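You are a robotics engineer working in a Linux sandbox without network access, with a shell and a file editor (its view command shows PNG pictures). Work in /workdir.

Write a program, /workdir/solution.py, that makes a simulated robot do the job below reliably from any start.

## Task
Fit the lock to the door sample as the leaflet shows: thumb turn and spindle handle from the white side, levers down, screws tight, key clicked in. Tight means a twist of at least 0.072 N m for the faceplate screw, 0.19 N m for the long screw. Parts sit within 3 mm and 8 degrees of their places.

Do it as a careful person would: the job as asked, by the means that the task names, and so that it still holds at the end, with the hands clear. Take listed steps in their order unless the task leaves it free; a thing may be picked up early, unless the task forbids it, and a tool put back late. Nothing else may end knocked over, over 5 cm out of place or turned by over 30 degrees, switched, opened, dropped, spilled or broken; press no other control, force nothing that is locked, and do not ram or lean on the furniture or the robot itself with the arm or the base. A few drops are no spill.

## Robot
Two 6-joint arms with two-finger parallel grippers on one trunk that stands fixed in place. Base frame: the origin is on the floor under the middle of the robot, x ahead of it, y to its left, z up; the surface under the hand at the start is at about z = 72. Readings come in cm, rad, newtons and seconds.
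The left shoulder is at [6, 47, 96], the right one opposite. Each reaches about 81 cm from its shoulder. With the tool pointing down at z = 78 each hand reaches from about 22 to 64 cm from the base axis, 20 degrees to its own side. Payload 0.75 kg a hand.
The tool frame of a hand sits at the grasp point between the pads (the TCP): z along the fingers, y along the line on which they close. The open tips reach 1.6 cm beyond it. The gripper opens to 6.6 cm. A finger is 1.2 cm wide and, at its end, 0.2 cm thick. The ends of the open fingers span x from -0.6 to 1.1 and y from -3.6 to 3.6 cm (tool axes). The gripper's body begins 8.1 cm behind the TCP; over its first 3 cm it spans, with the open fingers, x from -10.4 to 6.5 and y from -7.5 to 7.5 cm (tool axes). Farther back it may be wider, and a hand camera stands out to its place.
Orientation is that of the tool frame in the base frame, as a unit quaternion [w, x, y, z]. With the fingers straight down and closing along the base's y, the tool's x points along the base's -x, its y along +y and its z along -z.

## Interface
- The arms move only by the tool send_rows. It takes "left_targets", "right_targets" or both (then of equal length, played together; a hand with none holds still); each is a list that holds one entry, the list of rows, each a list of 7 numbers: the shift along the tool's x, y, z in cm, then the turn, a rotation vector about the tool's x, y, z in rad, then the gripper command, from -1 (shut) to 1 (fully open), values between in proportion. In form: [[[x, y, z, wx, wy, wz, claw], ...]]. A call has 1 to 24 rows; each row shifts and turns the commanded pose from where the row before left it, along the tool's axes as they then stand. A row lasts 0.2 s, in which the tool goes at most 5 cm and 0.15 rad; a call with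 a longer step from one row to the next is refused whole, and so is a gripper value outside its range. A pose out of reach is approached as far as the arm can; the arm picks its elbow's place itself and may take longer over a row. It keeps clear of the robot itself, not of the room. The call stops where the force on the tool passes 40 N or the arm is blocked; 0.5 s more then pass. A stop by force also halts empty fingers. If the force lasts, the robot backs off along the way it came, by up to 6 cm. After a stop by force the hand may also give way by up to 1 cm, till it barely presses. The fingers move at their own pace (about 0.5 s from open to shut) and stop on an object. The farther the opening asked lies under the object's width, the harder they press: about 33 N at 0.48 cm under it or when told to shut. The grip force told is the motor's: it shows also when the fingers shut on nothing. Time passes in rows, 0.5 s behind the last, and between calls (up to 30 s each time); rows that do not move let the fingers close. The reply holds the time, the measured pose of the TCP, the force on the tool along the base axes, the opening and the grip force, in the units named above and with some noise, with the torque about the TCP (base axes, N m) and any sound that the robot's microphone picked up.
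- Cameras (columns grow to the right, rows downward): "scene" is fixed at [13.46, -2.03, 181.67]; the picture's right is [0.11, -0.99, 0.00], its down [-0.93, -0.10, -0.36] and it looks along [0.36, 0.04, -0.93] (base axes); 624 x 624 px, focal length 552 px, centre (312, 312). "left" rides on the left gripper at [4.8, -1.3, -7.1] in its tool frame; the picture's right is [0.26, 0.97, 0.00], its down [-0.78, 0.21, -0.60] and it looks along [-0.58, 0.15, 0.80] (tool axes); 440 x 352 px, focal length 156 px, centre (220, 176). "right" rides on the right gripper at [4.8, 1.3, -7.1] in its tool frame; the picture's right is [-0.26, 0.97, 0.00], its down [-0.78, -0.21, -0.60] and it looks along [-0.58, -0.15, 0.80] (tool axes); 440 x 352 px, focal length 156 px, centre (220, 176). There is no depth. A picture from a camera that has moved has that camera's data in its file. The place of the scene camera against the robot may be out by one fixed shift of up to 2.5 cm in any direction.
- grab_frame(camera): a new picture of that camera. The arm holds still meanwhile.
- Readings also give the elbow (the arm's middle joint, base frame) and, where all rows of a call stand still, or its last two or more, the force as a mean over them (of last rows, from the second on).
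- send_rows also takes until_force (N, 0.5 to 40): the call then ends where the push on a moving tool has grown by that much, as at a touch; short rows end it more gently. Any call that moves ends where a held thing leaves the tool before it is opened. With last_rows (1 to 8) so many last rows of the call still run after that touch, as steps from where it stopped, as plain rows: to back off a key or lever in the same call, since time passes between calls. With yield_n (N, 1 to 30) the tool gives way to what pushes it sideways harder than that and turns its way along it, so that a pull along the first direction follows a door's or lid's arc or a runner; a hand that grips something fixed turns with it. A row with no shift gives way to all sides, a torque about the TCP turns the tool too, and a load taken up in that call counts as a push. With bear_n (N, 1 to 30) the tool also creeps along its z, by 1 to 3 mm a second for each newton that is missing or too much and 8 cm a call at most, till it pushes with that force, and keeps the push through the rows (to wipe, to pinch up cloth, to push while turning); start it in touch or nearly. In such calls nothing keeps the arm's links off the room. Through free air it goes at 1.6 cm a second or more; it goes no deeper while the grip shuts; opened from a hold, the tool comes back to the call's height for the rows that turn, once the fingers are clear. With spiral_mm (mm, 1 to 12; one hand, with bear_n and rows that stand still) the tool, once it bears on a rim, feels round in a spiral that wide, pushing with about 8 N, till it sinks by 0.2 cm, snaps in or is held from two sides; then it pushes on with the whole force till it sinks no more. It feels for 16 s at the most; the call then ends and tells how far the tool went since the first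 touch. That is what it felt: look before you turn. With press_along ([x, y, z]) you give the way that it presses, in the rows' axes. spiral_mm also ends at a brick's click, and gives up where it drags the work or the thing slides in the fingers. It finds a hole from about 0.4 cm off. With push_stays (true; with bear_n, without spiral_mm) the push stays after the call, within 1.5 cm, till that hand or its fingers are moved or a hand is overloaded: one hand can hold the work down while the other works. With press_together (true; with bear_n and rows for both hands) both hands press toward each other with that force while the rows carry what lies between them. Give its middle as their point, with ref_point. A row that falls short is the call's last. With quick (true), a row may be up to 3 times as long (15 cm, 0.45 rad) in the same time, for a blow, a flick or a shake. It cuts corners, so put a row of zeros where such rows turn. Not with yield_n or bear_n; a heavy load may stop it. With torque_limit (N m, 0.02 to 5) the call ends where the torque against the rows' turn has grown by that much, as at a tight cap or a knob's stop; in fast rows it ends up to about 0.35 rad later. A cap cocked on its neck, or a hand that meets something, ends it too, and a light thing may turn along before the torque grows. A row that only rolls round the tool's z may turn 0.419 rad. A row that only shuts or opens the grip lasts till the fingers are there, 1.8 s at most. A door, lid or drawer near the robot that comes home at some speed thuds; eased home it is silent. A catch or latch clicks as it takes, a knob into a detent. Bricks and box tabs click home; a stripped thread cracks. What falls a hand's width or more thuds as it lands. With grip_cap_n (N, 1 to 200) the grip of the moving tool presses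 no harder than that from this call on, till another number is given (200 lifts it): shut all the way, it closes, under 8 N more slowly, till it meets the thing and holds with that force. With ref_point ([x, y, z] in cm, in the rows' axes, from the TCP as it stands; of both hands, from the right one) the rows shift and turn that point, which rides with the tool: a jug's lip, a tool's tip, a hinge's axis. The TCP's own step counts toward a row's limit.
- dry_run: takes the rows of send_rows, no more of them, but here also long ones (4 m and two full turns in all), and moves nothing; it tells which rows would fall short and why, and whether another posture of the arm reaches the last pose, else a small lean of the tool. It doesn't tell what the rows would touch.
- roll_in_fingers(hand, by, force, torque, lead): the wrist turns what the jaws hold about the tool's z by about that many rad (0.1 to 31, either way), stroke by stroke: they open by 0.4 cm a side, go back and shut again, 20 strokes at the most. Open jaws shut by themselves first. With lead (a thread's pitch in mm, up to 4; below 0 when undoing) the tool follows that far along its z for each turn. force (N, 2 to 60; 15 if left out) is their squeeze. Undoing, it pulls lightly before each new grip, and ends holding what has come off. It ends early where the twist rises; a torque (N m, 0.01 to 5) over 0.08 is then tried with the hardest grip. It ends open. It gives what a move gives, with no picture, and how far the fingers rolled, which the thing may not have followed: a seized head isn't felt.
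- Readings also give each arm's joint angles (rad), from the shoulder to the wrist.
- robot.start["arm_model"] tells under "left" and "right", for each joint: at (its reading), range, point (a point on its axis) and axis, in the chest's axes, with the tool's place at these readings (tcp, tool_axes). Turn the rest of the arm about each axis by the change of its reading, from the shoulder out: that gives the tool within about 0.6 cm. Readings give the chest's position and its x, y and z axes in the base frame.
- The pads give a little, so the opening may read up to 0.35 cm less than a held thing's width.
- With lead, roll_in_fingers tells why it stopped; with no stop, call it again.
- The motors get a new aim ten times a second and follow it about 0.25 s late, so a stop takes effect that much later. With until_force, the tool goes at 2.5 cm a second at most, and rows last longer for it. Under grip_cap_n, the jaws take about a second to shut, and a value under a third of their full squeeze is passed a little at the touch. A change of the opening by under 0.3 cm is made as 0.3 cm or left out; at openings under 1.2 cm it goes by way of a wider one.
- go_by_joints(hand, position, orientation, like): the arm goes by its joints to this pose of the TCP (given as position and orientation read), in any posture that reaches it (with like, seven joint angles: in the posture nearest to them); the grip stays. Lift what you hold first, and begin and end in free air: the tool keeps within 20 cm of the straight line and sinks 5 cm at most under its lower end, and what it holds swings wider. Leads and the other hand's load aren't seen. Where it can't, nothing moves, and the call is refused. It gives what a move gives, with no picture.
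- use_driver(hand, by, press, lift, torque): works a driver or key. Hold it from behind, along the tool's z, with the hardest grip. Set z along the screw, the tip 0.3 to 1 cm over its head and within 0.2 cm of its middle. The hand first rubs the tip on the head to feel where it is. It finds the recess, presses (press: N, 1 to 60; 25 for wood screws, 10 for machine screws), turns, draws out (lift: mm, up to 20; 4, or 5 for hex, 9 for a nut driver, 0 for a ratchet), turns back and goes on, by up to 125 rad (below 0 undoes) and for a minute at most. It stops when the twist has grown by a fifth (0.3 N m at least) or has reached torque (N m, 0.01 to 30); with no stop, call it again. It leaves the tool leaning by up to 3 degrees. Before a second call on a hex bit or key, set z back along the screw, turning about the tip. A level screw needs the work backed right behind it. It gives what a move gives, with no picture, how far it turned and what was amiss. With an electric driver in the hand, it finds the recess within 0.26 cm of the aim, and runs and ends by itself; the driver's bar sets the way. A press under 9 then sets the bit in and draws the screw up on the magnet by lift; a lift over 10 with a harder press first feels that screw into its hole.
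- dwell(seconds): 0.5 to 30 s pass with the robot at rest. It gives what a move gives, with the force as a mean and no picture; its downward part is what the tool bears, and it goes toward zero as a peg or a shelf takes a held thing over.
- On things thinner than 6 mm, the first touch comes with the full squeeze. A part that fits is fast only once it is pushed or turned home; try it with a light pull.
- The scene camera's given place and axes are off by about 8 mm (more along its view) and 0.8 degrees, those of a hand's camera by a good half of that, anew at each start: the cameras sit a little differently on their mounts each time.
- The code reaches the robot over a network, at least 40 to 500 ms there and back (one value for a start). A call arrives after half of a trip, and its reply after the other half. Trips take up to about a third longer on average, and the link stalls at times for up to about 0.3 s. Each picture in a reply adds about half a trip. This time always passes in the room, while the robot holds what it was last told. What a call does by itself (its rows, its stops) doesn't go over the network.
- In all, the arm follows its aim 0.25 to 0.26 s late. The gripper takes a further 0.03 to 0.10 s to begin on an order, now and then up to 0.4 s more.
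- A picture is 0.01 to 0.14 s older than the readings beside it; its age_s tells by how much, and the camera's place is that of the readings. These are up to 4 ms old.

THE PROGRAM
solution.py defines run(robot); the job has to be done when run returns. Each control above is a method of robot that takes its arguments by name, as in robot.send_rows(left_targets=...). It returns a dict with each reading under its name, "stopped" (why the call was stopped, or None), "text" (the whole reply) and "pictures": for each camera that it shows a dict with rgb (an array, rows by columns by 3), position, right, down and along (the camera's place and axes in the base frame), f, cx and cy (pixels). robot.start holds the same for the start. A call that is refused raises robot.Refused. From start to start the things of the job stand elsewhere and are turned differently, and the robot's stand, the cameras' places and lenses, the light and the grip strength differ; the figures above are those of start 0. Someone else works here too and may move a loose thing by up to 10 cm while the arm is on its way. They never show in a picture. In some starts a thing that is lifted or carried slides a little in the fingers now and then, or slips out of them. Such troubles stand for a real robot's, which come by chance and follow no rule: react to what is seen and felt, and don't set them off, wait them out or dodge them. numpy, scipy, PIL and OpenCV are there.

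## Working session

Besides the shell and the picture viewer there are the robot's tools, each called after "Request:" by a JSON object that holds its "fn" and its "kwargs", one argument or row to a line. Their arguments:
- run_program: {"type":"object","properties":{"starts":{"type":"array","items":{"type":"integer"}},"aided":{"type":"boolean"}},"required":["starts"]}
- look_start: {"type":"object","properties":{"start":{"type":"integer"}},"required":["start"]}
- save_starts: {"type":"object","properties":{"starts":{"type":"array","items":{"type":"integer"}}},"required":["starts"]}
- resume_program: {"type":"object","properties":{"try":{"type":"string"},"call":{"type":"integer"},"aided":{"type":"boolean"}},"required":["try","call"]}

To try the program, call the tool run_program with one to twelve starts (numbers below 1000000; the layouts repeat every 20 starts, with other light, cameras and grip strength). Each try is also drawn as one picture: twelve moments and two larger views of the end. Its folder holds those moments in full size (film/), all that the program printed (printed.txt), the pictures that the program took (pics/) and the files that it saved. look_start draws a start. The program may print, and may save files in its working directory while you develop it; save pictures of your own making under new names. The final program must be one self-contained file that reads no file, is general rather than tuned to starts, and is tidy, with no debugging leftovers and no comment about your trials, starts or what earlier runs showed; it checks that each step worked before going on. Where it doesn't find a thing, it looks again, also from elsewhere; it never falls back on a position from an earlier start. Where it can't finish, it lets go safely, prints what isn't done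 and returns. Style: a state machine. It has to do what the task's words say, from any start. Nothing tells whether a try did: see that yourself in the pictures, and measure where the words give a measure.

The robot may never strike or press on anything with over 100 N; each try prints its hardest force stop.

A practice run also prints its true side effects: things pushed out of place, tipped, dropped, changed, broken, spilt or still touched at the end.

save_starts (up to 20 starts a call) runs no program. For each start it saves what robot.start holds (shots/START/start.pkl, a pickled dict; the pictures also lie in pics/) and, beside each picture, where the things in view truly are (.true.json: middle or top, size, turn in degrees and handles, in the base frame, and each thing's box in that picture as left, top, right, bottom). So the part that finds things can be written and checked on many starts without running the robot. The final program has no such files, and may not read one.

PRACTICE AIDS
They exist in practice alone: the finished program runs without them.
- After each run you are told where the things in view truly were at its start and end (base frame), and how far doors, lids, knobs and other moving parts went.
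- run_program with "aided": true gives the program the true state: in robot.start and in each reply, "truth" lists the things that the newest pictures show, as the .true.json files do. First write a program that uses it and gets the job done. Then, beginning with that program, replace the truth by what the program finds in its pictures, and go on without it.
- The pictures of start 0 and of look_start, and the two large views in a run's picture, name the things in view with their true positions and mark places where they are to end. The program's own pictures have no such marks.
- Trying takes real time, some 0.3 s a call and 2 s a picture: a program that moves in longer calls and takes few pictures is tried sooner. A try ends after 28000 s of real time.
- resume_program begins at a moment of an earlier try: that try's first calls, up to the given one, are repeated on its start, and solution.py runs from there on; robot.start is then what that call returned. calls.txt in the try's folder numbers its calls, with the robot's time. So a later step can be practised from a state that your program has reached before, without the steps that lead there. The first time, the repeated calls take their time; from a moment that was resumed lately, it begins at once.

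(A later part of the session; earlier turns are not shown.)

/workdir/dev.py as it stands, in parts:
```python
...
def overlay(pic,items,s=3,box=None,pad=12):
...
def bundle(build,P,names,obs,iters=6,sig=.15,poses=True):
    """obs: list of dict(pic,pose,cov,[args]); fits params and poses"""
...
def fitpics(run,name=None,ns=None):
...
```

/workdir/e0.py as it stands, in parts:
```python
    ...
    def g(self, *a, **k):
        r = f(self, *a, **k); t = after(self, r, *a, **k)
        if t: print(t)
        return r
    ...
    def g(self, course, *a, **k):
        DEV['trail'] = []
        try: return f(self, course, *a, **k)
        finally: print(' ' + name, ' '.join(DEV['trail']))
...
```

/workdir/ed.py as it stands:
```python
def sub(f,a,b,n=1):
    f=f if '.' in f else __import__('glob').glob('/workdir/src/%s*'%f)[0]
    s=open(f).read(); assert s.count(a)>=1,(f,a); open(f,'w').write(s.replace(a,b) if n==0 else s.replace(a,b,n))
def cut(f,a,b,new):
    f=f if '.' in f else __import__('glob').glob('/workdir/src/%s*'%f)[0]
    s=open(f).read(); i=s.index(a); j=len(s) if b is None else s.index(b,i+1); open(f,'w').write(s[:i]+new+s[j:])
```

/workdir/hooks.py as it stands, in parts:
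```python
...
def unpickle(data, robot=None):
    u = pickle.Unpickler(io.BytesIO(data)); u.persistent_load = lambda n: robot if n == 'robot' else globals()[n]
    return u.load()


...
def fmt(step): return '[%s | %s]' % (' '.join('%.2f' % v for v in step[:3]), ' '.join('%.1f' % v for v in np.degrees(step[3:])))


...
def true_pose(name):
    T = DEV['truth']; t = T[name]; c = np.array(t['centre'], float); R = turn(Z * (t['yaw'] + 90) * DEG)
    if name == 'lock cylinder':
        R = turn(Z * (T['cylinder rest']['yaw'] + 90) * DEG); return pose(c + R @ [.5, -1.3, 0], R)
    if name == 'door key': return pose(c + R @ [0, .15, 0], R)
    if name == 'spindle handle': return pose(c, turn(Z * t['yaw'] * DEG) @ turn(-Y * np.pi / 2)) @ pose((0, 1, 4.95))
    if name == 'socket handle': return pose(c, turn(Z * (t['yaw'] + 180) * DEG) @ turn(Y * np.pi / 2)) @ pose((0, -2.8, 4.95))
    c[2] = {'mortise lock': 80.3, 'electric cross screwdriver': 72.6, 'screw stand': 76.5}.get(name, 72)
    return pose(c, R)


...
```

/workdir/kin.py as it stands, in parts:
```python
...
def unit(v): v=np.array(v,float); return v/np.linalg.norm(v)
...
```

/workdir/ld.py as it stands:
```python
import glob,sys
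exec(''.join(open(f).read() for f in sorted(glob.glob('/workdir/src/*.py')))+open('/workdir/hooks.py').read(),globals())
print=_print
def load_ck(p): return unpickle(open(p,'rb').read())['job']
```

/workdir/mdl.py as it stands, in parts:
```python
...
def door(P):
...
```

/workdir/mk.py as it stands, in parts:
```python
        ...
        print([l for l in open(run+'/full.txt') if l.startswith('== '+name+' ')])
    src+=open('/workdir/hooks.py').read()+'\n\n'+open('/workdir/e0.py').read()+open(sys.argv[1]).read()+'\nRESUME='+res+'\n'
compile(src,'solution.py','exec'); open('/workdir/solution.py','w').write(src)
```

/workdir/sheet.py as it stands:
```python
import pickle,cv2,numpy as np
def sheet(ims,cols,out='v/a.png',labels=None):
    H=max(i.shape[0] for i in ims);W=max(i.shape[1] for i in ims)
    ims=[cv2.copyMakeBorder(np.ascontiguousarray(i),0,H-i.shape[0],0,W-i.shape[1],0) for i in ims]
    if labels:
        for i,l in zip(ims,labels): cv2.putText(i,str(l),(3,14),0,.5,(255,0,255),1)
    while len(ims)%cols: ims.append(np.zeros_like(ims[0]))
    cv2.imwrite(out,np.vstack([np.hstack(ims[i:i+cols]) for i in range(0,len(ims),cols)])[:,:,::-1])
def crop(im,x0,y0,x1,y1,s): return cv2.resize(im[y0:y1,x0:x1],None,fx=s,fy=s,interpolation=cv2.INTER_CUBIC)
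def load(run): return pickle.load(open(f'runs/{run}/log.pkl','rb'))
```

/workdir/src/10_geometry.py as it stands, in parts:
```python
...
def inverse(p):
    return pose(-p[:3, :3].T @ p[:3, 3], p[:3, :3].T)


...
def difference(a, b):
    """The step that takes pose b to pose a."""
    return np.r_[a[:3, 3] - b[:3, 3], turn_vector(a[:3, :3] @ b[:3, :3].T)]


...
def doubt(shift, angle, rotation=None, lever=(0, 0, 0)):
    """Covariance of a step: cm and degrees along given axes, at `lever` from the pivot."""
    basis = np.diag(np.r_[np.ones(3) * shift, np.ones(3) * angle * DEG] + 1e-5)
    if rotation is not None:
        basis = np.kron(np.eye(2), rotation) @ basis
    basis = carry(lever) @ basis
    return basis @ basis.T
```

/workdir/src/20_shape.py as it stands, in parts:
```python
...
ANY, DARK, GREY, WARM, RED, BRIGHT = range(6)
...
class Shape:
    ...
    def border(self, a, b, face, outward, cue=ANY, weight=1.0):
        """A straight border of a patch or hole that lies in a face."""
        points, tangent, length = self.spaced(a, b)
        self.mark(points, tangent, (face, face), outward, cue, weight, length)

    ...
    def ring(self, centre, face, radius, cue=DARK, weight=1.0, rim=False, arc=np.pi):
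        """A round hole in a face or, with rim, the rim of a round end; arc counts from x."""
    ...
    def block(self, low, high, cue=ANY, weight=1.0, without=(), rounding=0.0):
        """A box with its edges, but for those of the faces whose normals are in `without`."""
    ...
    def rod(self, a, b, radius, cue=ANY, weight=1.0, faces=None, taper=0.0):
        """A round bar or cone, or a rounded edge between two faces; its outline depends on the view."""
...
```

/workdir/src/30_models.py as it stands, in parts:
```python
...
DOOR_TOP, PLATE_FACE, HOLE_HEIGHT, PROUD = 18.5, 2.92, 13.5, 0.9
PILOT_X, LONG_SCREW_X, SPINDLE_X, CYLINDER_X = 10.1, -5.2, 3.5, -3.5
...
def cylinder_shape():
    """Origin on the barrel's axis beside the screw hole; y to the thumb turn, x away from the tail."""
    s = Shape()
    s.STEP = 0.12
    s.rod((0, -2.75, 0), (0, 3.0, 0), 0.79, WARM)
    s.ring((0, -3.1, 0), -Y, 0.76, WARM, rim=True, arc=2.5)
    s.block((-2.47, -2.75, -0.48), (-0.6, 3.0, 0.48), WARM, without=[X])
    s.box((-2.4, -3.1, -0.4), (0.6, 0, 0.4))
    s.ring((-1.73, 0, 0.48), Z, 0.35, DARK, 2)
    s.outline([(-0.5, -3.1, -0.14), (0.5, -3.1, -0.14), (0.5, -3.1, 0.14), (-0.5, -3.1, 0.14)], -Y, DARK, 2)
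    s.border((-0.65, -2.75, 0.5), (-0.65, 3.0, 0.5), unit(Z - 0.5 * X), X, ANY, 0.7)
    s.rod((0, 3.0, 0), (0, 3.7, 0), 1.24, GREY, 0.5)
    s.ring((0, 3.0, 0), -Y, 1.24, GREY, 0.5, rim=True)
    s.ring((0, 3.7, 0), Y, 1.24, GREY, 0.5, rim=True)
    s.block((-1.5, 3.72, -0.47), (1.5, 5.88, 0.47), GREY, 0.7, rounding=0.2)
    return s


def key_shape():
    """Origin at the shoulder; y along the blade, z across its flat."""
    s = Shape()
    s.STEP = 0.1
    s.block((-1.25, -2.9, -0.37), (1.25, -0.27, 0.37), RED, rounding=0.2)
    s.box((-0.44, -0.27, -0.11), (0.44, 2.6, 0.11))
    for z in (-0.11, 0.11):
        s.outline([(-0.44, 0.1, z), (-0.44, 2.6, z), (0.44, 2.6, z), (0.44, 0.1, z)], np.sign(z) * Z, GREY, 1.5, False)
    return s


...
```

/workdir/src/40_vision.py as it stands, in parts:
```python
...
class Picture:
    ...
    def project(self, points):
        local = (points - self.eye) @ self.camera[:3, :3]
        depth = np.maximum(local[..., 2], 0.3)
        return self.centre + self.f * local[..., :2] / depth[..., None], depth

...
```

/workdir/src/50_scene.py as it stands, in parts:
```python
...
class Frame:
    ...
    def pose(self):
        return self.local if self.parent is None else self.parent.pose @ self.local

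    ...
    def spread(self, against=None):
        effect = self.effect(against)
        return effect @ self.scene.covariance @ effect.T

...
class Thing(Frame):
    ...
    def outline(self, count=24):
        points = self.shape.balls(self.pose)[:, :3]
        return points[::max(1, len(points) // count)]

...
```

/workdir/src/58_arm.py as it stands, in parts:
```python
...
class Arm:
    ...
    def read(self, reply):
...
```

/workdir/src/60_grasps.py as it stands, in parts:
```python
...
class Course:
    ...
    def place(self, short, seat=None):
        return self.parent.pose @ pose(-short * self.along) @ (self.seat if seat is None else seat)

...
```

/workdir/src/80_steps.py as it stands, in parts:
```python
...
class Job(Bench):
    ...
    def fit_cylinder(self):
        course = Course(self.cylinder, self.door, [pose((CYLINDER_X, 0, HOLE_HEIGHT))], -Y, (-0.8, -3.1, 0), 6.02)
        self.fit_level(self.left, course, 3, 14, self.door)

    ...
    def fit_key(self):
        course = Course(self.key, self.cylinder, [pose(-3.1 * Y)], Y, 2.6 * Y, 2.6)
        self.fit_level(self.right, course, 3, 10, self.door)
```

View /workdir/v/a.png

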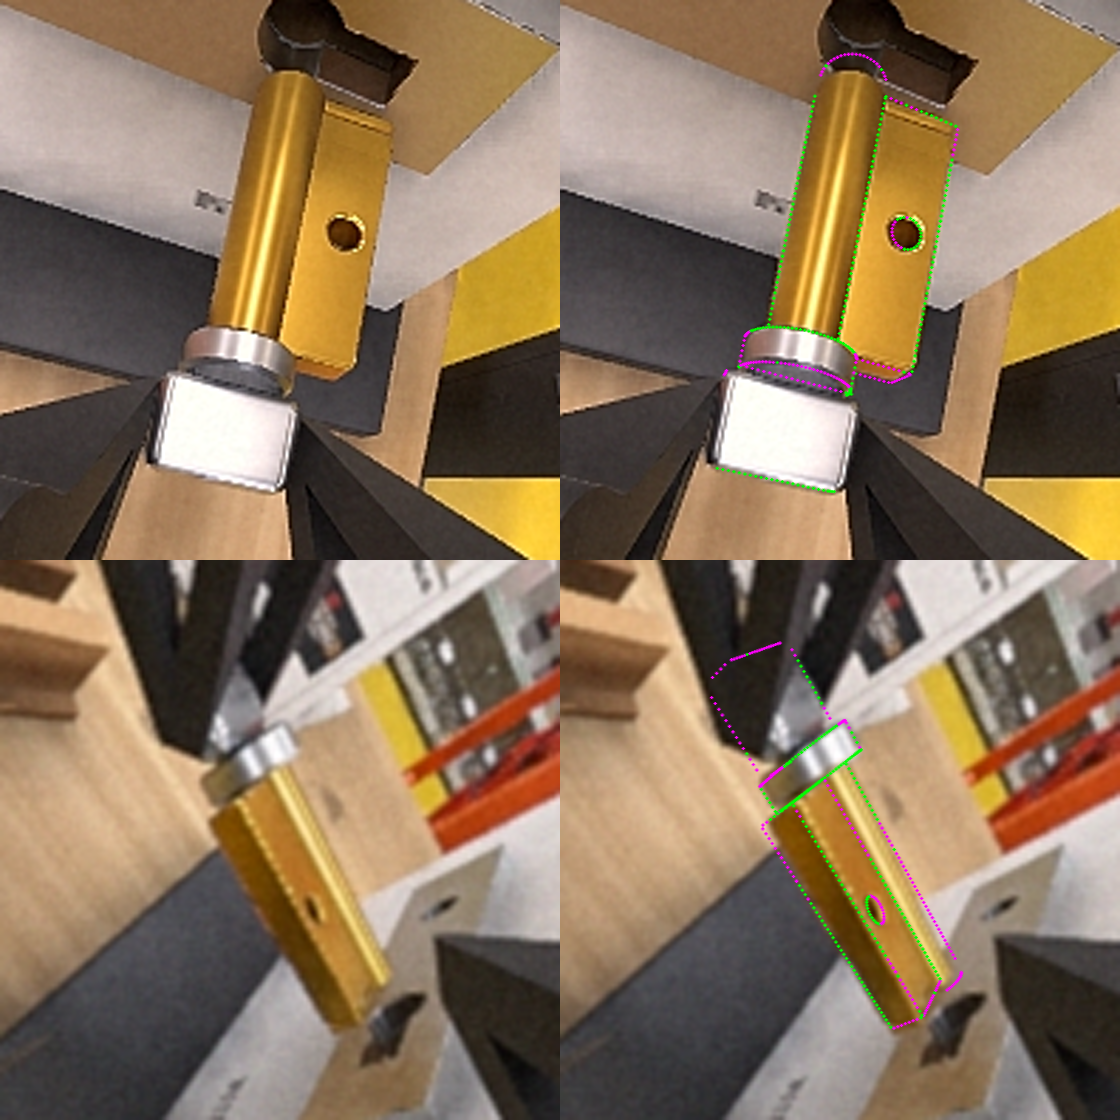

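```bash
cd /workdir && cat > t_a.py <<'E'
from ld import *
for f in ['runs/076_start45/ck_fail.pkl','runs/076_start45/ck_driven.pkl','runs/076_start46/ck_cylinder.pkl','runs/076_start40/ck_cylinder.pkl','runs/076_start44/ck_cylinder.pkl']:
    d=unpickle(open(f,'rb').read()); t=d['truth']['lock cylinder']; j=d['job']; print({k:v for k,v in t.items() if k not in('box','name')})
    print(fmt(difference(j.cylinder.pose,j.door.pose@pose((CYLINDER_X,0,HOLE_HEIGHT)))), np.degrees(np.sqrt(np.diag(j.cylinder.spread(j.door)))[3:]), j.cylinder.local[:3,:3].ravel())
P=pickle.load(open('runs/076_start45/fits.pkl','rb'))
for p in P:
    if p['name']=='cylinder' and p['arm']=='left' and p['n']<190: print(p['n'],fmt(difference(p['pose'],pose(p['pose'][:3,3]))), p['tool'][:3,1], (inverse(p['tool'])@p['pose'])[:3,0])
E
python3 t_a.py
```

```text
{'centre': [45.2, 12.4, 85.4], 'size': [2.5, 4.0, 9.0], 'yaw': 139.0, 'tilt': 93, 'foot_top_z': [83.8, 87.0]}
[0.22 5.96 -0.03 | 0.2 -0.4 -0.0] [0.13 0.21 0.12] [ 0.03 -0.79  0.62 -1.    0.01  0.06 -0.06 -0.62 -0.78]
{'centre': [55.3, 42.5, 74.5], 'size': [2.5, 4.0, 9.0], 'yaw': -175.0, 'tilt': 90, 'foot_top_z': [73.2, 75.8]}
[9.99 36.09 -11.00 | -0.2 -0.0 -18.4] [0.12 0.13 2.01] [ 0.95  0.31  0.   -0.31  0.95  0.    0.    0.    1.  ]
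{'centre': [40.8, 11.5, 85.4], 'size': [2.5, 4.0, 9.0], 'yaw': -92.0, 'tilt': 89, 'foot_top_z': [84.1, 86.7]}
[0.02 -0.06 0.03 | -0.2 -0.1 -0.3] [0.18 0.34 0.14] [ 1.    0.01 -0.   -0.01  1.    0.    0.   -0.    1.  ]
{'centre': [41.6, 1.4, 85.4], 'size': [2.5, 4.0, 9.0], 'yaw': -92.0, 'tilt': 89, 'foot_top_z': [84.1, 86.7]}
[0.10 -0.09 -0.07 | 0.1 -0.0 0.4] [0.17 0.36 0.14] [ 1.   -0.01 -0.    0.01  1.   -0.    0.    0.    1.  ]
{'centre': [44.2, -3.7, 85.4], 'size': [2.5, 4.0, 9.0], 'yaw': -92.0, 'tilt': 89, 'foot_top_z': [84.1, 86.7]}
[0.04 -0.09 -0.05 | 0.2 0.2 -0.2] [0.17 0.27 0.16] [ 1.  0.  0. -0.  1. -0. -0.  0.  1.]
146 [0.00 0.00 0.00 | -0.0 -0.1 -17.7] [0.42 0.9  0.09] [-0.88  0.12  0.45]
147 [0.00 0.00 0.00 | -0.0 0.0 -17.8] [-0.95  0.3  -0.  ] [-0.   -1.    0.01]
148 [0.00 0.00 0.00 | -0.0 -0.0 -17.7] [-0.95  0.3   0.  ] [ 0. -1.  0.]
149 [0.00 0.00 0.00 | -2.8 -3.3 -17.5] [-0.95  0.31  0.  ] [ 0.03 -1.   -0.06]
152 [0.00 0.00 0.00 | 0.2 0.3 0.3] [-1.    0.    0.07] [ 0.03 -1.   -0.06]
156 [0.00 0.00 0.00 | 0.1 0.1 0.5] [-1.    0.    0.07] [ 0.03 -1.   -0.06]
160 [0.00 0.00 0.00 | 0.2 -0.2 0.4] [-1.    0.    0.06] [ 0.03 -1.   -0.06]
164 [0.00 0.00 0.00 | 0.3 0.1 0.3] [-1.    0.    0.06] [ 0.03 -1.   -0.06]
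168 [0.00 0.00 0.00 | 0.2 0.0 0.3] [-1.    0.    0.06] [ 0.03 -1.   -0.06]
172 [0.00 0.00 0.00 | 0.2 -0.0 0.4] [-1.    0.    0.06] [ 0.03 -1.   -0.06]
176 [0.00 0.00 0.00 | 0.2 0.2 0.6] [-1.   -0.    0.07] [ 0.03 -1.   -0.06]
180 [0.00 0.00 0.00 | 0.1 0.1 0.4] [-1.    0.    0.06] [ 0.03 -1.   -0.06]
184 [0.00 0.00 0.00 | 0.1 0.1 0.4] [-1.    0.    0.07] [ 0.03 -1.   -0.06]
188 [0.00 0.00 0.00 | 0.2 -0.2 0.3] [-1.    0.    0.06] [ 0.03 -1.   -0.06]
```

```bash
cd /workdir && cat > t_a.py <<'E'
from dev import *
ims=[]
for run in ('076_start40','076_start44','076_start42'):
  D=fitpics(run,'cylinder')
  for d in [D[0],D[1],D[5]]:
    p=d['pic']; sh=cylinder_shape(); px=p.project(place(d['pose'],[(0.8,-3.1,0),(-2.5,-3.1,0),(1,4,0),(-2.5,3,0)]))[0]; c=px.mean(0).astype(int); r=int(np.ptp(px,axis=0).max()/2)+12
    box=(max(0,c[0]-r),max(0,c[1]-r),c[0]+r,c[1]+r)
    ims+=[crop(p.rgb.astype(np.uint8),*box,400/(2*r))]
sheet(ims,3)
E
python3 t_a.py
```

```text
(no output)
```

View /workdir/v/a.png

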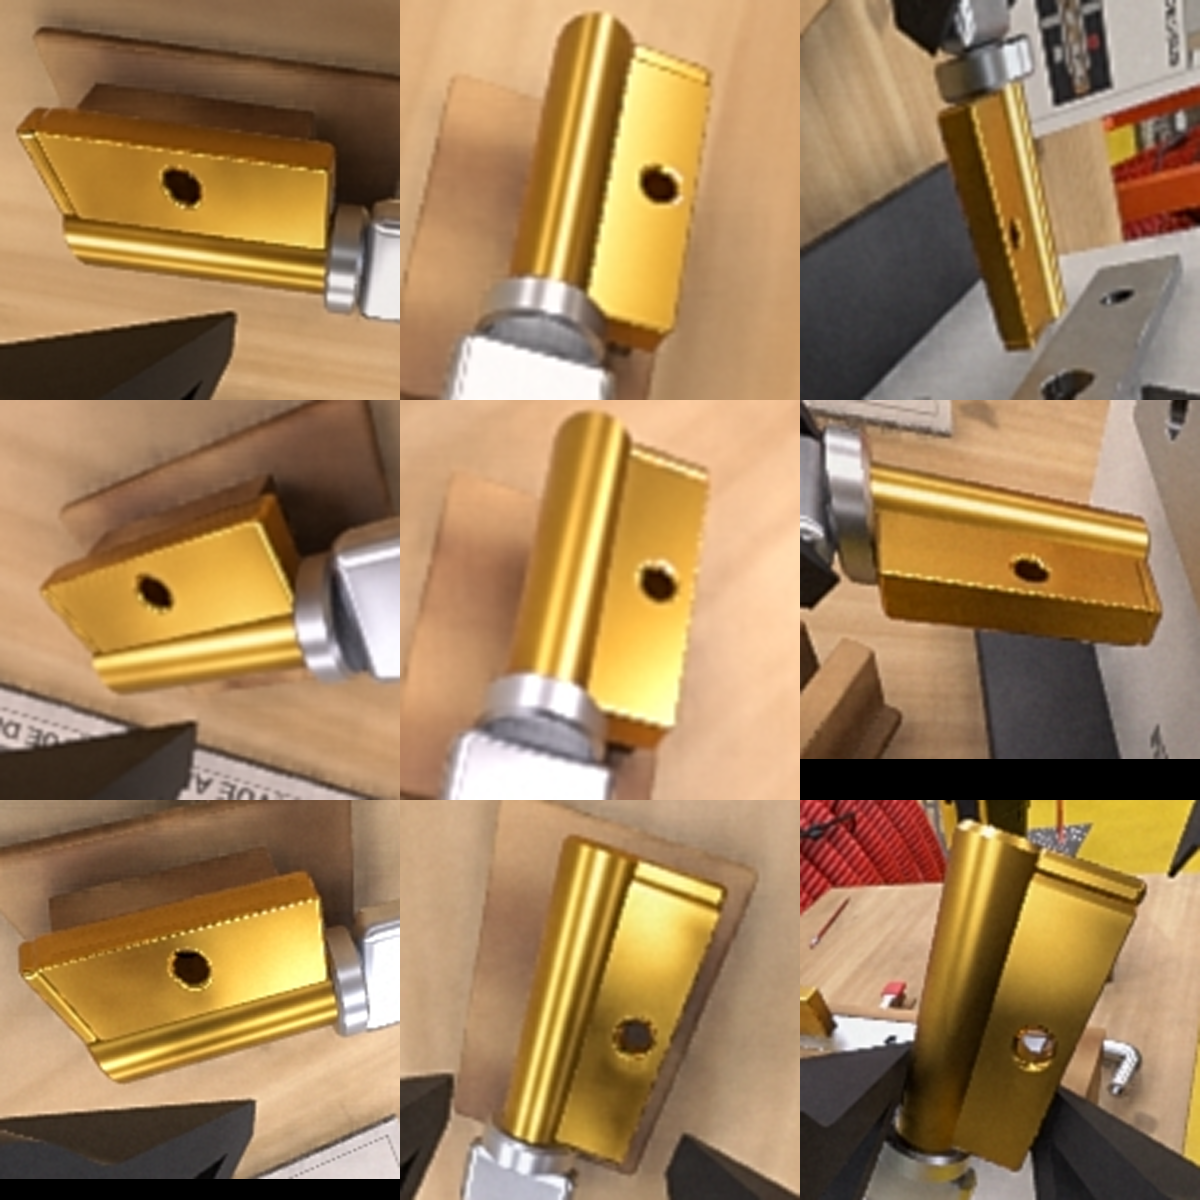

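```bash
cd /workdir && cat > t_a.py <<'E'
from dev import *
def build(P):
    s=Shape(); s.STEP=.12; g=lambda k:P[k]
    s.rod((0,g('yf'),0),(0,g('yc'),0),g('r'),WARM)
    s.ring((0,g('yf'),0),-Y,g('r'),WARM,rim=True,arc=2.5)
    s.block((g('tx'),g('ty'),-g('th')),(-.6,g('tb'),g('th')),WARM,without=[X,-Y])
    s.block((g('nx'),g('ny'),-g('nh')),(-.65,g('ty'),g('nh')),WARM,without=[X,Y])
    s.ring((g('hx'),0,g('th')),Z,g('hr'),DARK,2)
    s.border((g('cx'),-2.75,g('th')),(g('cx'),3.0,g('th')),unit(Z-.5*X),X,ANY,.7)
    s.rod((0,g('yc'),0),(0,g('yd'),0),g('rc'),GREY,.5)
    s.ring((0,g('yc'),0),-Y,g('rc'),GREY,.5,rim=True); s.ring((0,g('yd'),0),Y,g('rc'),GREY,.5,rim=True)
    s.block((-g('kx'),g('k0'),-g('kh')),(g('kx'),g('k1'),g('kh')),GREY,.7,rounding=g('kr'))
    return s
P=dict(yf=-3,yc=3,r=.79,tx=-2.47,ty=-2.7,th=.48,tb=3,nx=-2.43,ny=-3,nh=.44,hx=-1.73,hr=.3,cx=-.65,yd=3.6,rc=1.24,kx=1.5,k0=3.7,kh=.47,k1=5.95,kr=.2)
obs=[]
for run in ('076_start40','076_start44','076_start42','076_start45','076_start46','071_start41'):
    D=fitpics(run,'cylinder')
    for d in D[:12]:
        if d['support']<.55 or d['pose'][2,3]>84 and d['pose'][2,3]<87 and d['n']>=D[-4]['n']: continue
        rest=d['pose'][2,3]<75
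        cov=doubt([.3,.3,.04],[.2,.2,3]) if rest else doubt(.3,2)
        obs.append(dict(pic=d['pic'],pose=d['pose'],guess=d['pose'],cov=cov,solids=d['solids'],n=(run,d['n'])))
print(len(obs))
P=bundle(build,P,[k for k in P if k!='ty'],obs,8,.1)
pickle.dump(P,open('cylP.pkl','wb'))
sheet([overlay(o['pic'],[(build(P),o['pose'])],400) for o in obs[1::6]][:9],3)
E
python3 t_a.py
```

```text
57
yf=-2.979(0.008) yc=3.126(0.009) r=0.802(0.004) tx=-2.479(0.006) th=0.463(0.003) tb=2.979(0.006) nx=-2.434(0.010) ny=-2.998(0.008) nh=0.439(0.007) hx=-1.726(0.006) hr=0.376(0.003) cx=-0.700(0.005) yd=3.741(0.009) rc=1.247(0.007) kx=1.421(0.008) k0=3.772(0.013) kh=0.485(0.025) k1=5.893(0.011) kr=0.125(0.049)
support [0.64 0.68 0.69 0.7  0.8  0.66 0.79 0.67 0.79 0.67 0.8  0.67 0.59 0.62 0.64 0.81 0.69 0.8  0.67 0.71 0.75 0.74 0.65 0.7  0.64 0.65 0.64 0.72 0.67 0.72 0.78 0.68 0.74
 0.76 0.75 0.82 0.62 0.82 0.62 0.82 0.62 0.83 0.62 0.63 0.69 0.7  0.73 0.81 0.73 0.81 0.74 0.67 0.69 0.72 0.73 0.83 0.72]
```

View /workdir/v/a.png

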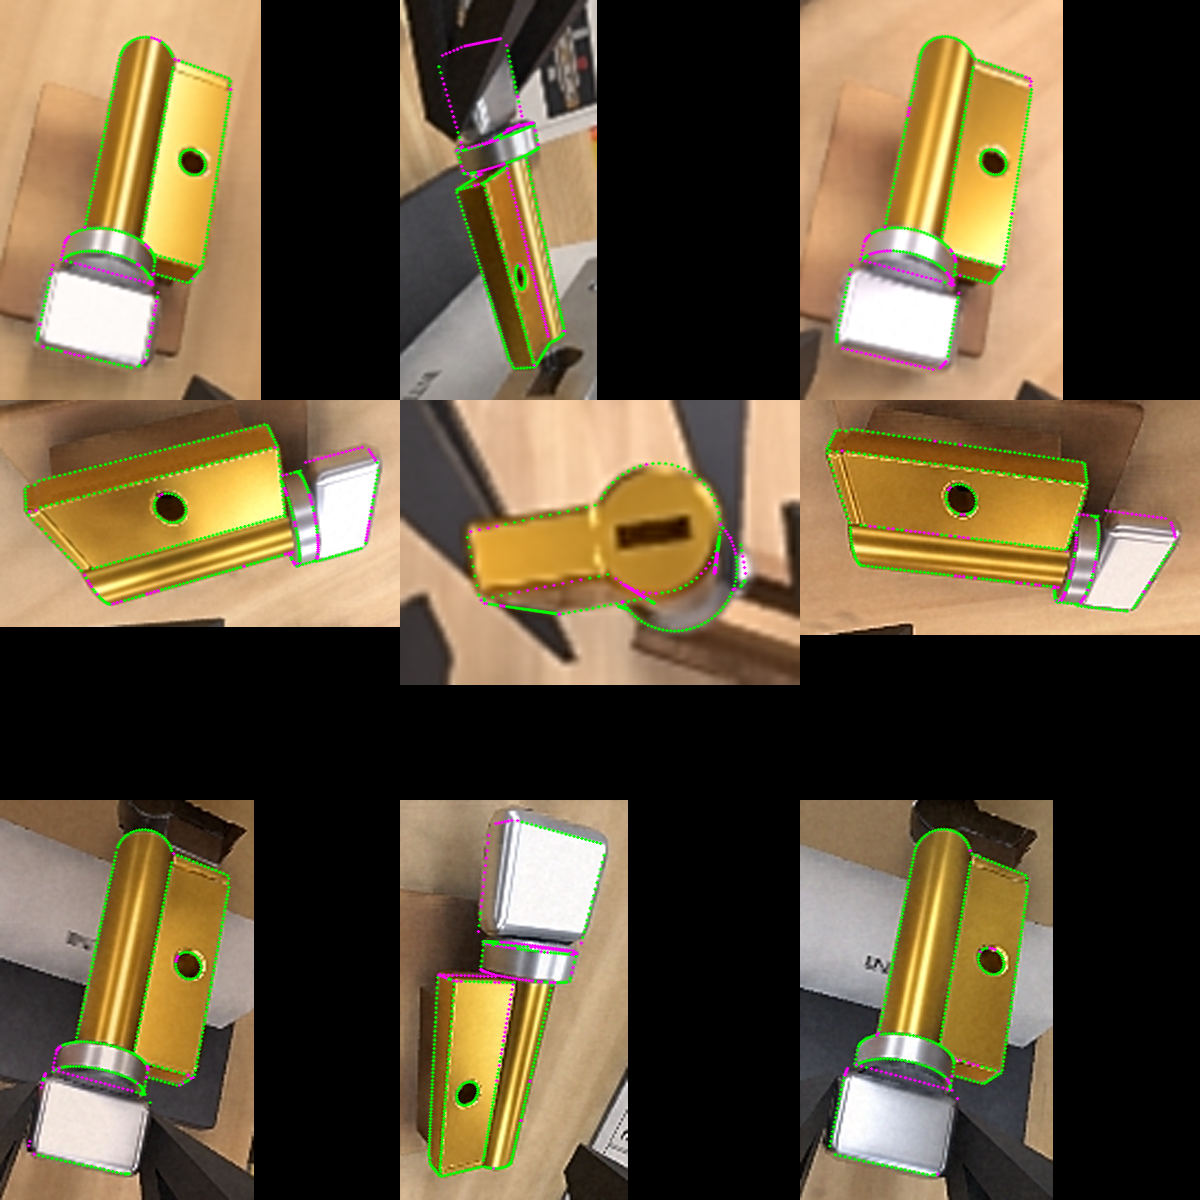

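```bash
cd /workdir && cat > p.py <<'E'
from ed import *
cut('30','    s.rod((0, -2.75, 0), (0, 3.0, 0), 0.79, WARM)','def key_shape','''    s.rod((0, -2.99, 0), (0, 3.12, 0), 0.8, WARM)
    s.ring((0, -2.99, 0), -Y, 0.8, WARM, rim=True, arc=2.5)
    s.block((-2.48, -2.7, -0.465), (-0.6, 2.98, 0.465), WARM, without=[X, -Y])
    s.block((-2.43, -2.99, -0.44), (-0.65, -2.7, 0.44), WARM, without=[X, Y])
    s.ring((-1.725, 0, 0.465), Z, 0.375, DARK, 2)
    s.outline([(-0.48, -3, -0.15), (0.48, -3, -0.15), (0.48, -3, 0.15), (-0.48, -3, 0.15)], -Y, DARK, 2)
    s.border((-0.69, -2.7, 0.47), (-0.69, 3.0, 0.47), unit(Z - 0.5 * X), X, ANY, 0.7)
    s.rod((0, 3.12, 0), (0, 3.74, 0), 1.25, GREY, 0.5)
    s.ring((0, 3.12, 0), -Y, 1.25, GREY, 0.5, rim=True)
    s.ring((0, 3.74, 0), Y, 1.25, GREY, 0.5, rim=True)
    s.block((-1.47, 3.77, -0.49), (1.47, 5.93, 0.49), GREY, 0.4, [-Y], rounding=0.2)
    return s


''')
sub('80','[pose((CYLINDER_X, 0, HOLE_HEIGHT))], -Y, (-0.8, -3.1, 0), 6.02)','[pose((CYLINDER_X, -0.1, HOLE_HEIGHT))], -Y, (-0.8, -3, 0), 6.02)')
sub('80','[pose(-3.1 * Y)]','[pose(-3 * Y)]')
sub('hooks.py','[.5, -1.3, 0]','[.5, -1.45, 0]')
E
python3 p.py
cat > t_a.py <<'E'
from dev import *
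RUNS=('076_start40','076_start44','076_start42','076_start45','076_start46','076_start41')
def gather(names,low,minsup,most=70):
    obs=[]
    for run in RUNS:
      for name in names:
        for d in fitpics(run,name):
            if d['support']<minsup: continue
            rest=d['pose'][2,3]<low
            obs.append(dict(pic=d['pic'],pose=d['pose'],guess=d['pose'],cov=doubt([.3,.3,.04],[.3,.3,3]) if rest else doubt(.08,1),solids=d['solids'],args=(name,)))
    return obs[::len(obs)//most+1]
def key(P,n):
    s=Shape(); s.STEP=.1; g=P.get
    s.block((-g('bx'),g('b0'),-g('bh')),(g('bx'),g('b1'),g('bh')),RED,rounding=g('br'))
    s.box((-g('w'),g('b1'),-g('t')),(g('w'),2.6,g('t')))
    for z in (-g('t'),g('t')): s.outline([(-g('w'),.1,z),(-g('w'),2.6,z),(g('w'),2.6,z),(g('w'),.1,z)],np.sign(z)*Z,GREY,1.5,False)
    return s
def screw(P,n):
    s=Shape(); s.STEP=.1; g=P.get; L=g('L2') if n=='long screw' else g('L1')
    s.ring((0,0,0),Z,g('R'),ANY,3); s.rod((0,0,-g('h')),(0,0,0),g('R2')); s.rod((0,0,.05-L),(0,0,-g('h')),g('r'),ANY,2); s.ring((0,0,-L),-Z,g('rt'),ANY,1,rim=True)
    return s
ims=[]
for b,P,names,low in ((key,dict(bx=1.25,b0=-2.9,b1=-.27,bh=.37,br=.2,w=.44,t=.11),['key'],75),(screw,dict(R=.43,R2=.43,h=.35,r=.23,rt=.21,L1=2.4,L2=5.8),['near screw','far screw','long screw'],0)):
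    obs=gather(names,low,.55); P=bundle(b,P,list(P),obs,6,.1)
    ims+=[overlay(o['pic'],[(b(P,*o['args']),o['pose'])],300,pad=6) for o in obs[1::len(obs)//8]][:8]
sheet(ims,4)
E
python3 t_a.py
```

```text
bx=1.239(0.007) b0=-2.922(0.016) b1=-0.277(0.014) bh=0.382(0.022) br=0.240(0.045) w=0.429(0.003) t=0.096(0.022)
support [0.84 0.86 0.86 0.75 0.94 0.79 0.77 0.81 0.   0.79 0.83 0.   0.82 0.   0.81 0.66 0.86 0.87 0.89 0.89 0.89 0.86 0.95 0.9 ]
R=0.412(0.005) R2=0.416(0.011) h=0.350(0.100) r=0.223(0.002) rt=0.176(0.035) L1=2.420(0.027) L2=5.811(0.052)
support [0.85 0.83 0.58 0.73 0.71 0.81 0.46 0.77 0.5  0.79 0.87 0.66 0.81 0.75 0.74 0.83 0.77 0.82 0.81 0.53 0.84 0.9  0.75 0.85 0.89 0.65 0.86 0.78 0.86 0.9  0.69 0.75 0.82
 0.79 0.83 0.64 0.8  0.82 0.86 0.89 0.83 0.75 0.85 0.72 0.81 0.9  0.91 0.83 0.8  0.86 0.8  0.71 0.82 0.83 0.51 0.79 0.65 0.66 0.82 0.86 0.77 0.72]
```

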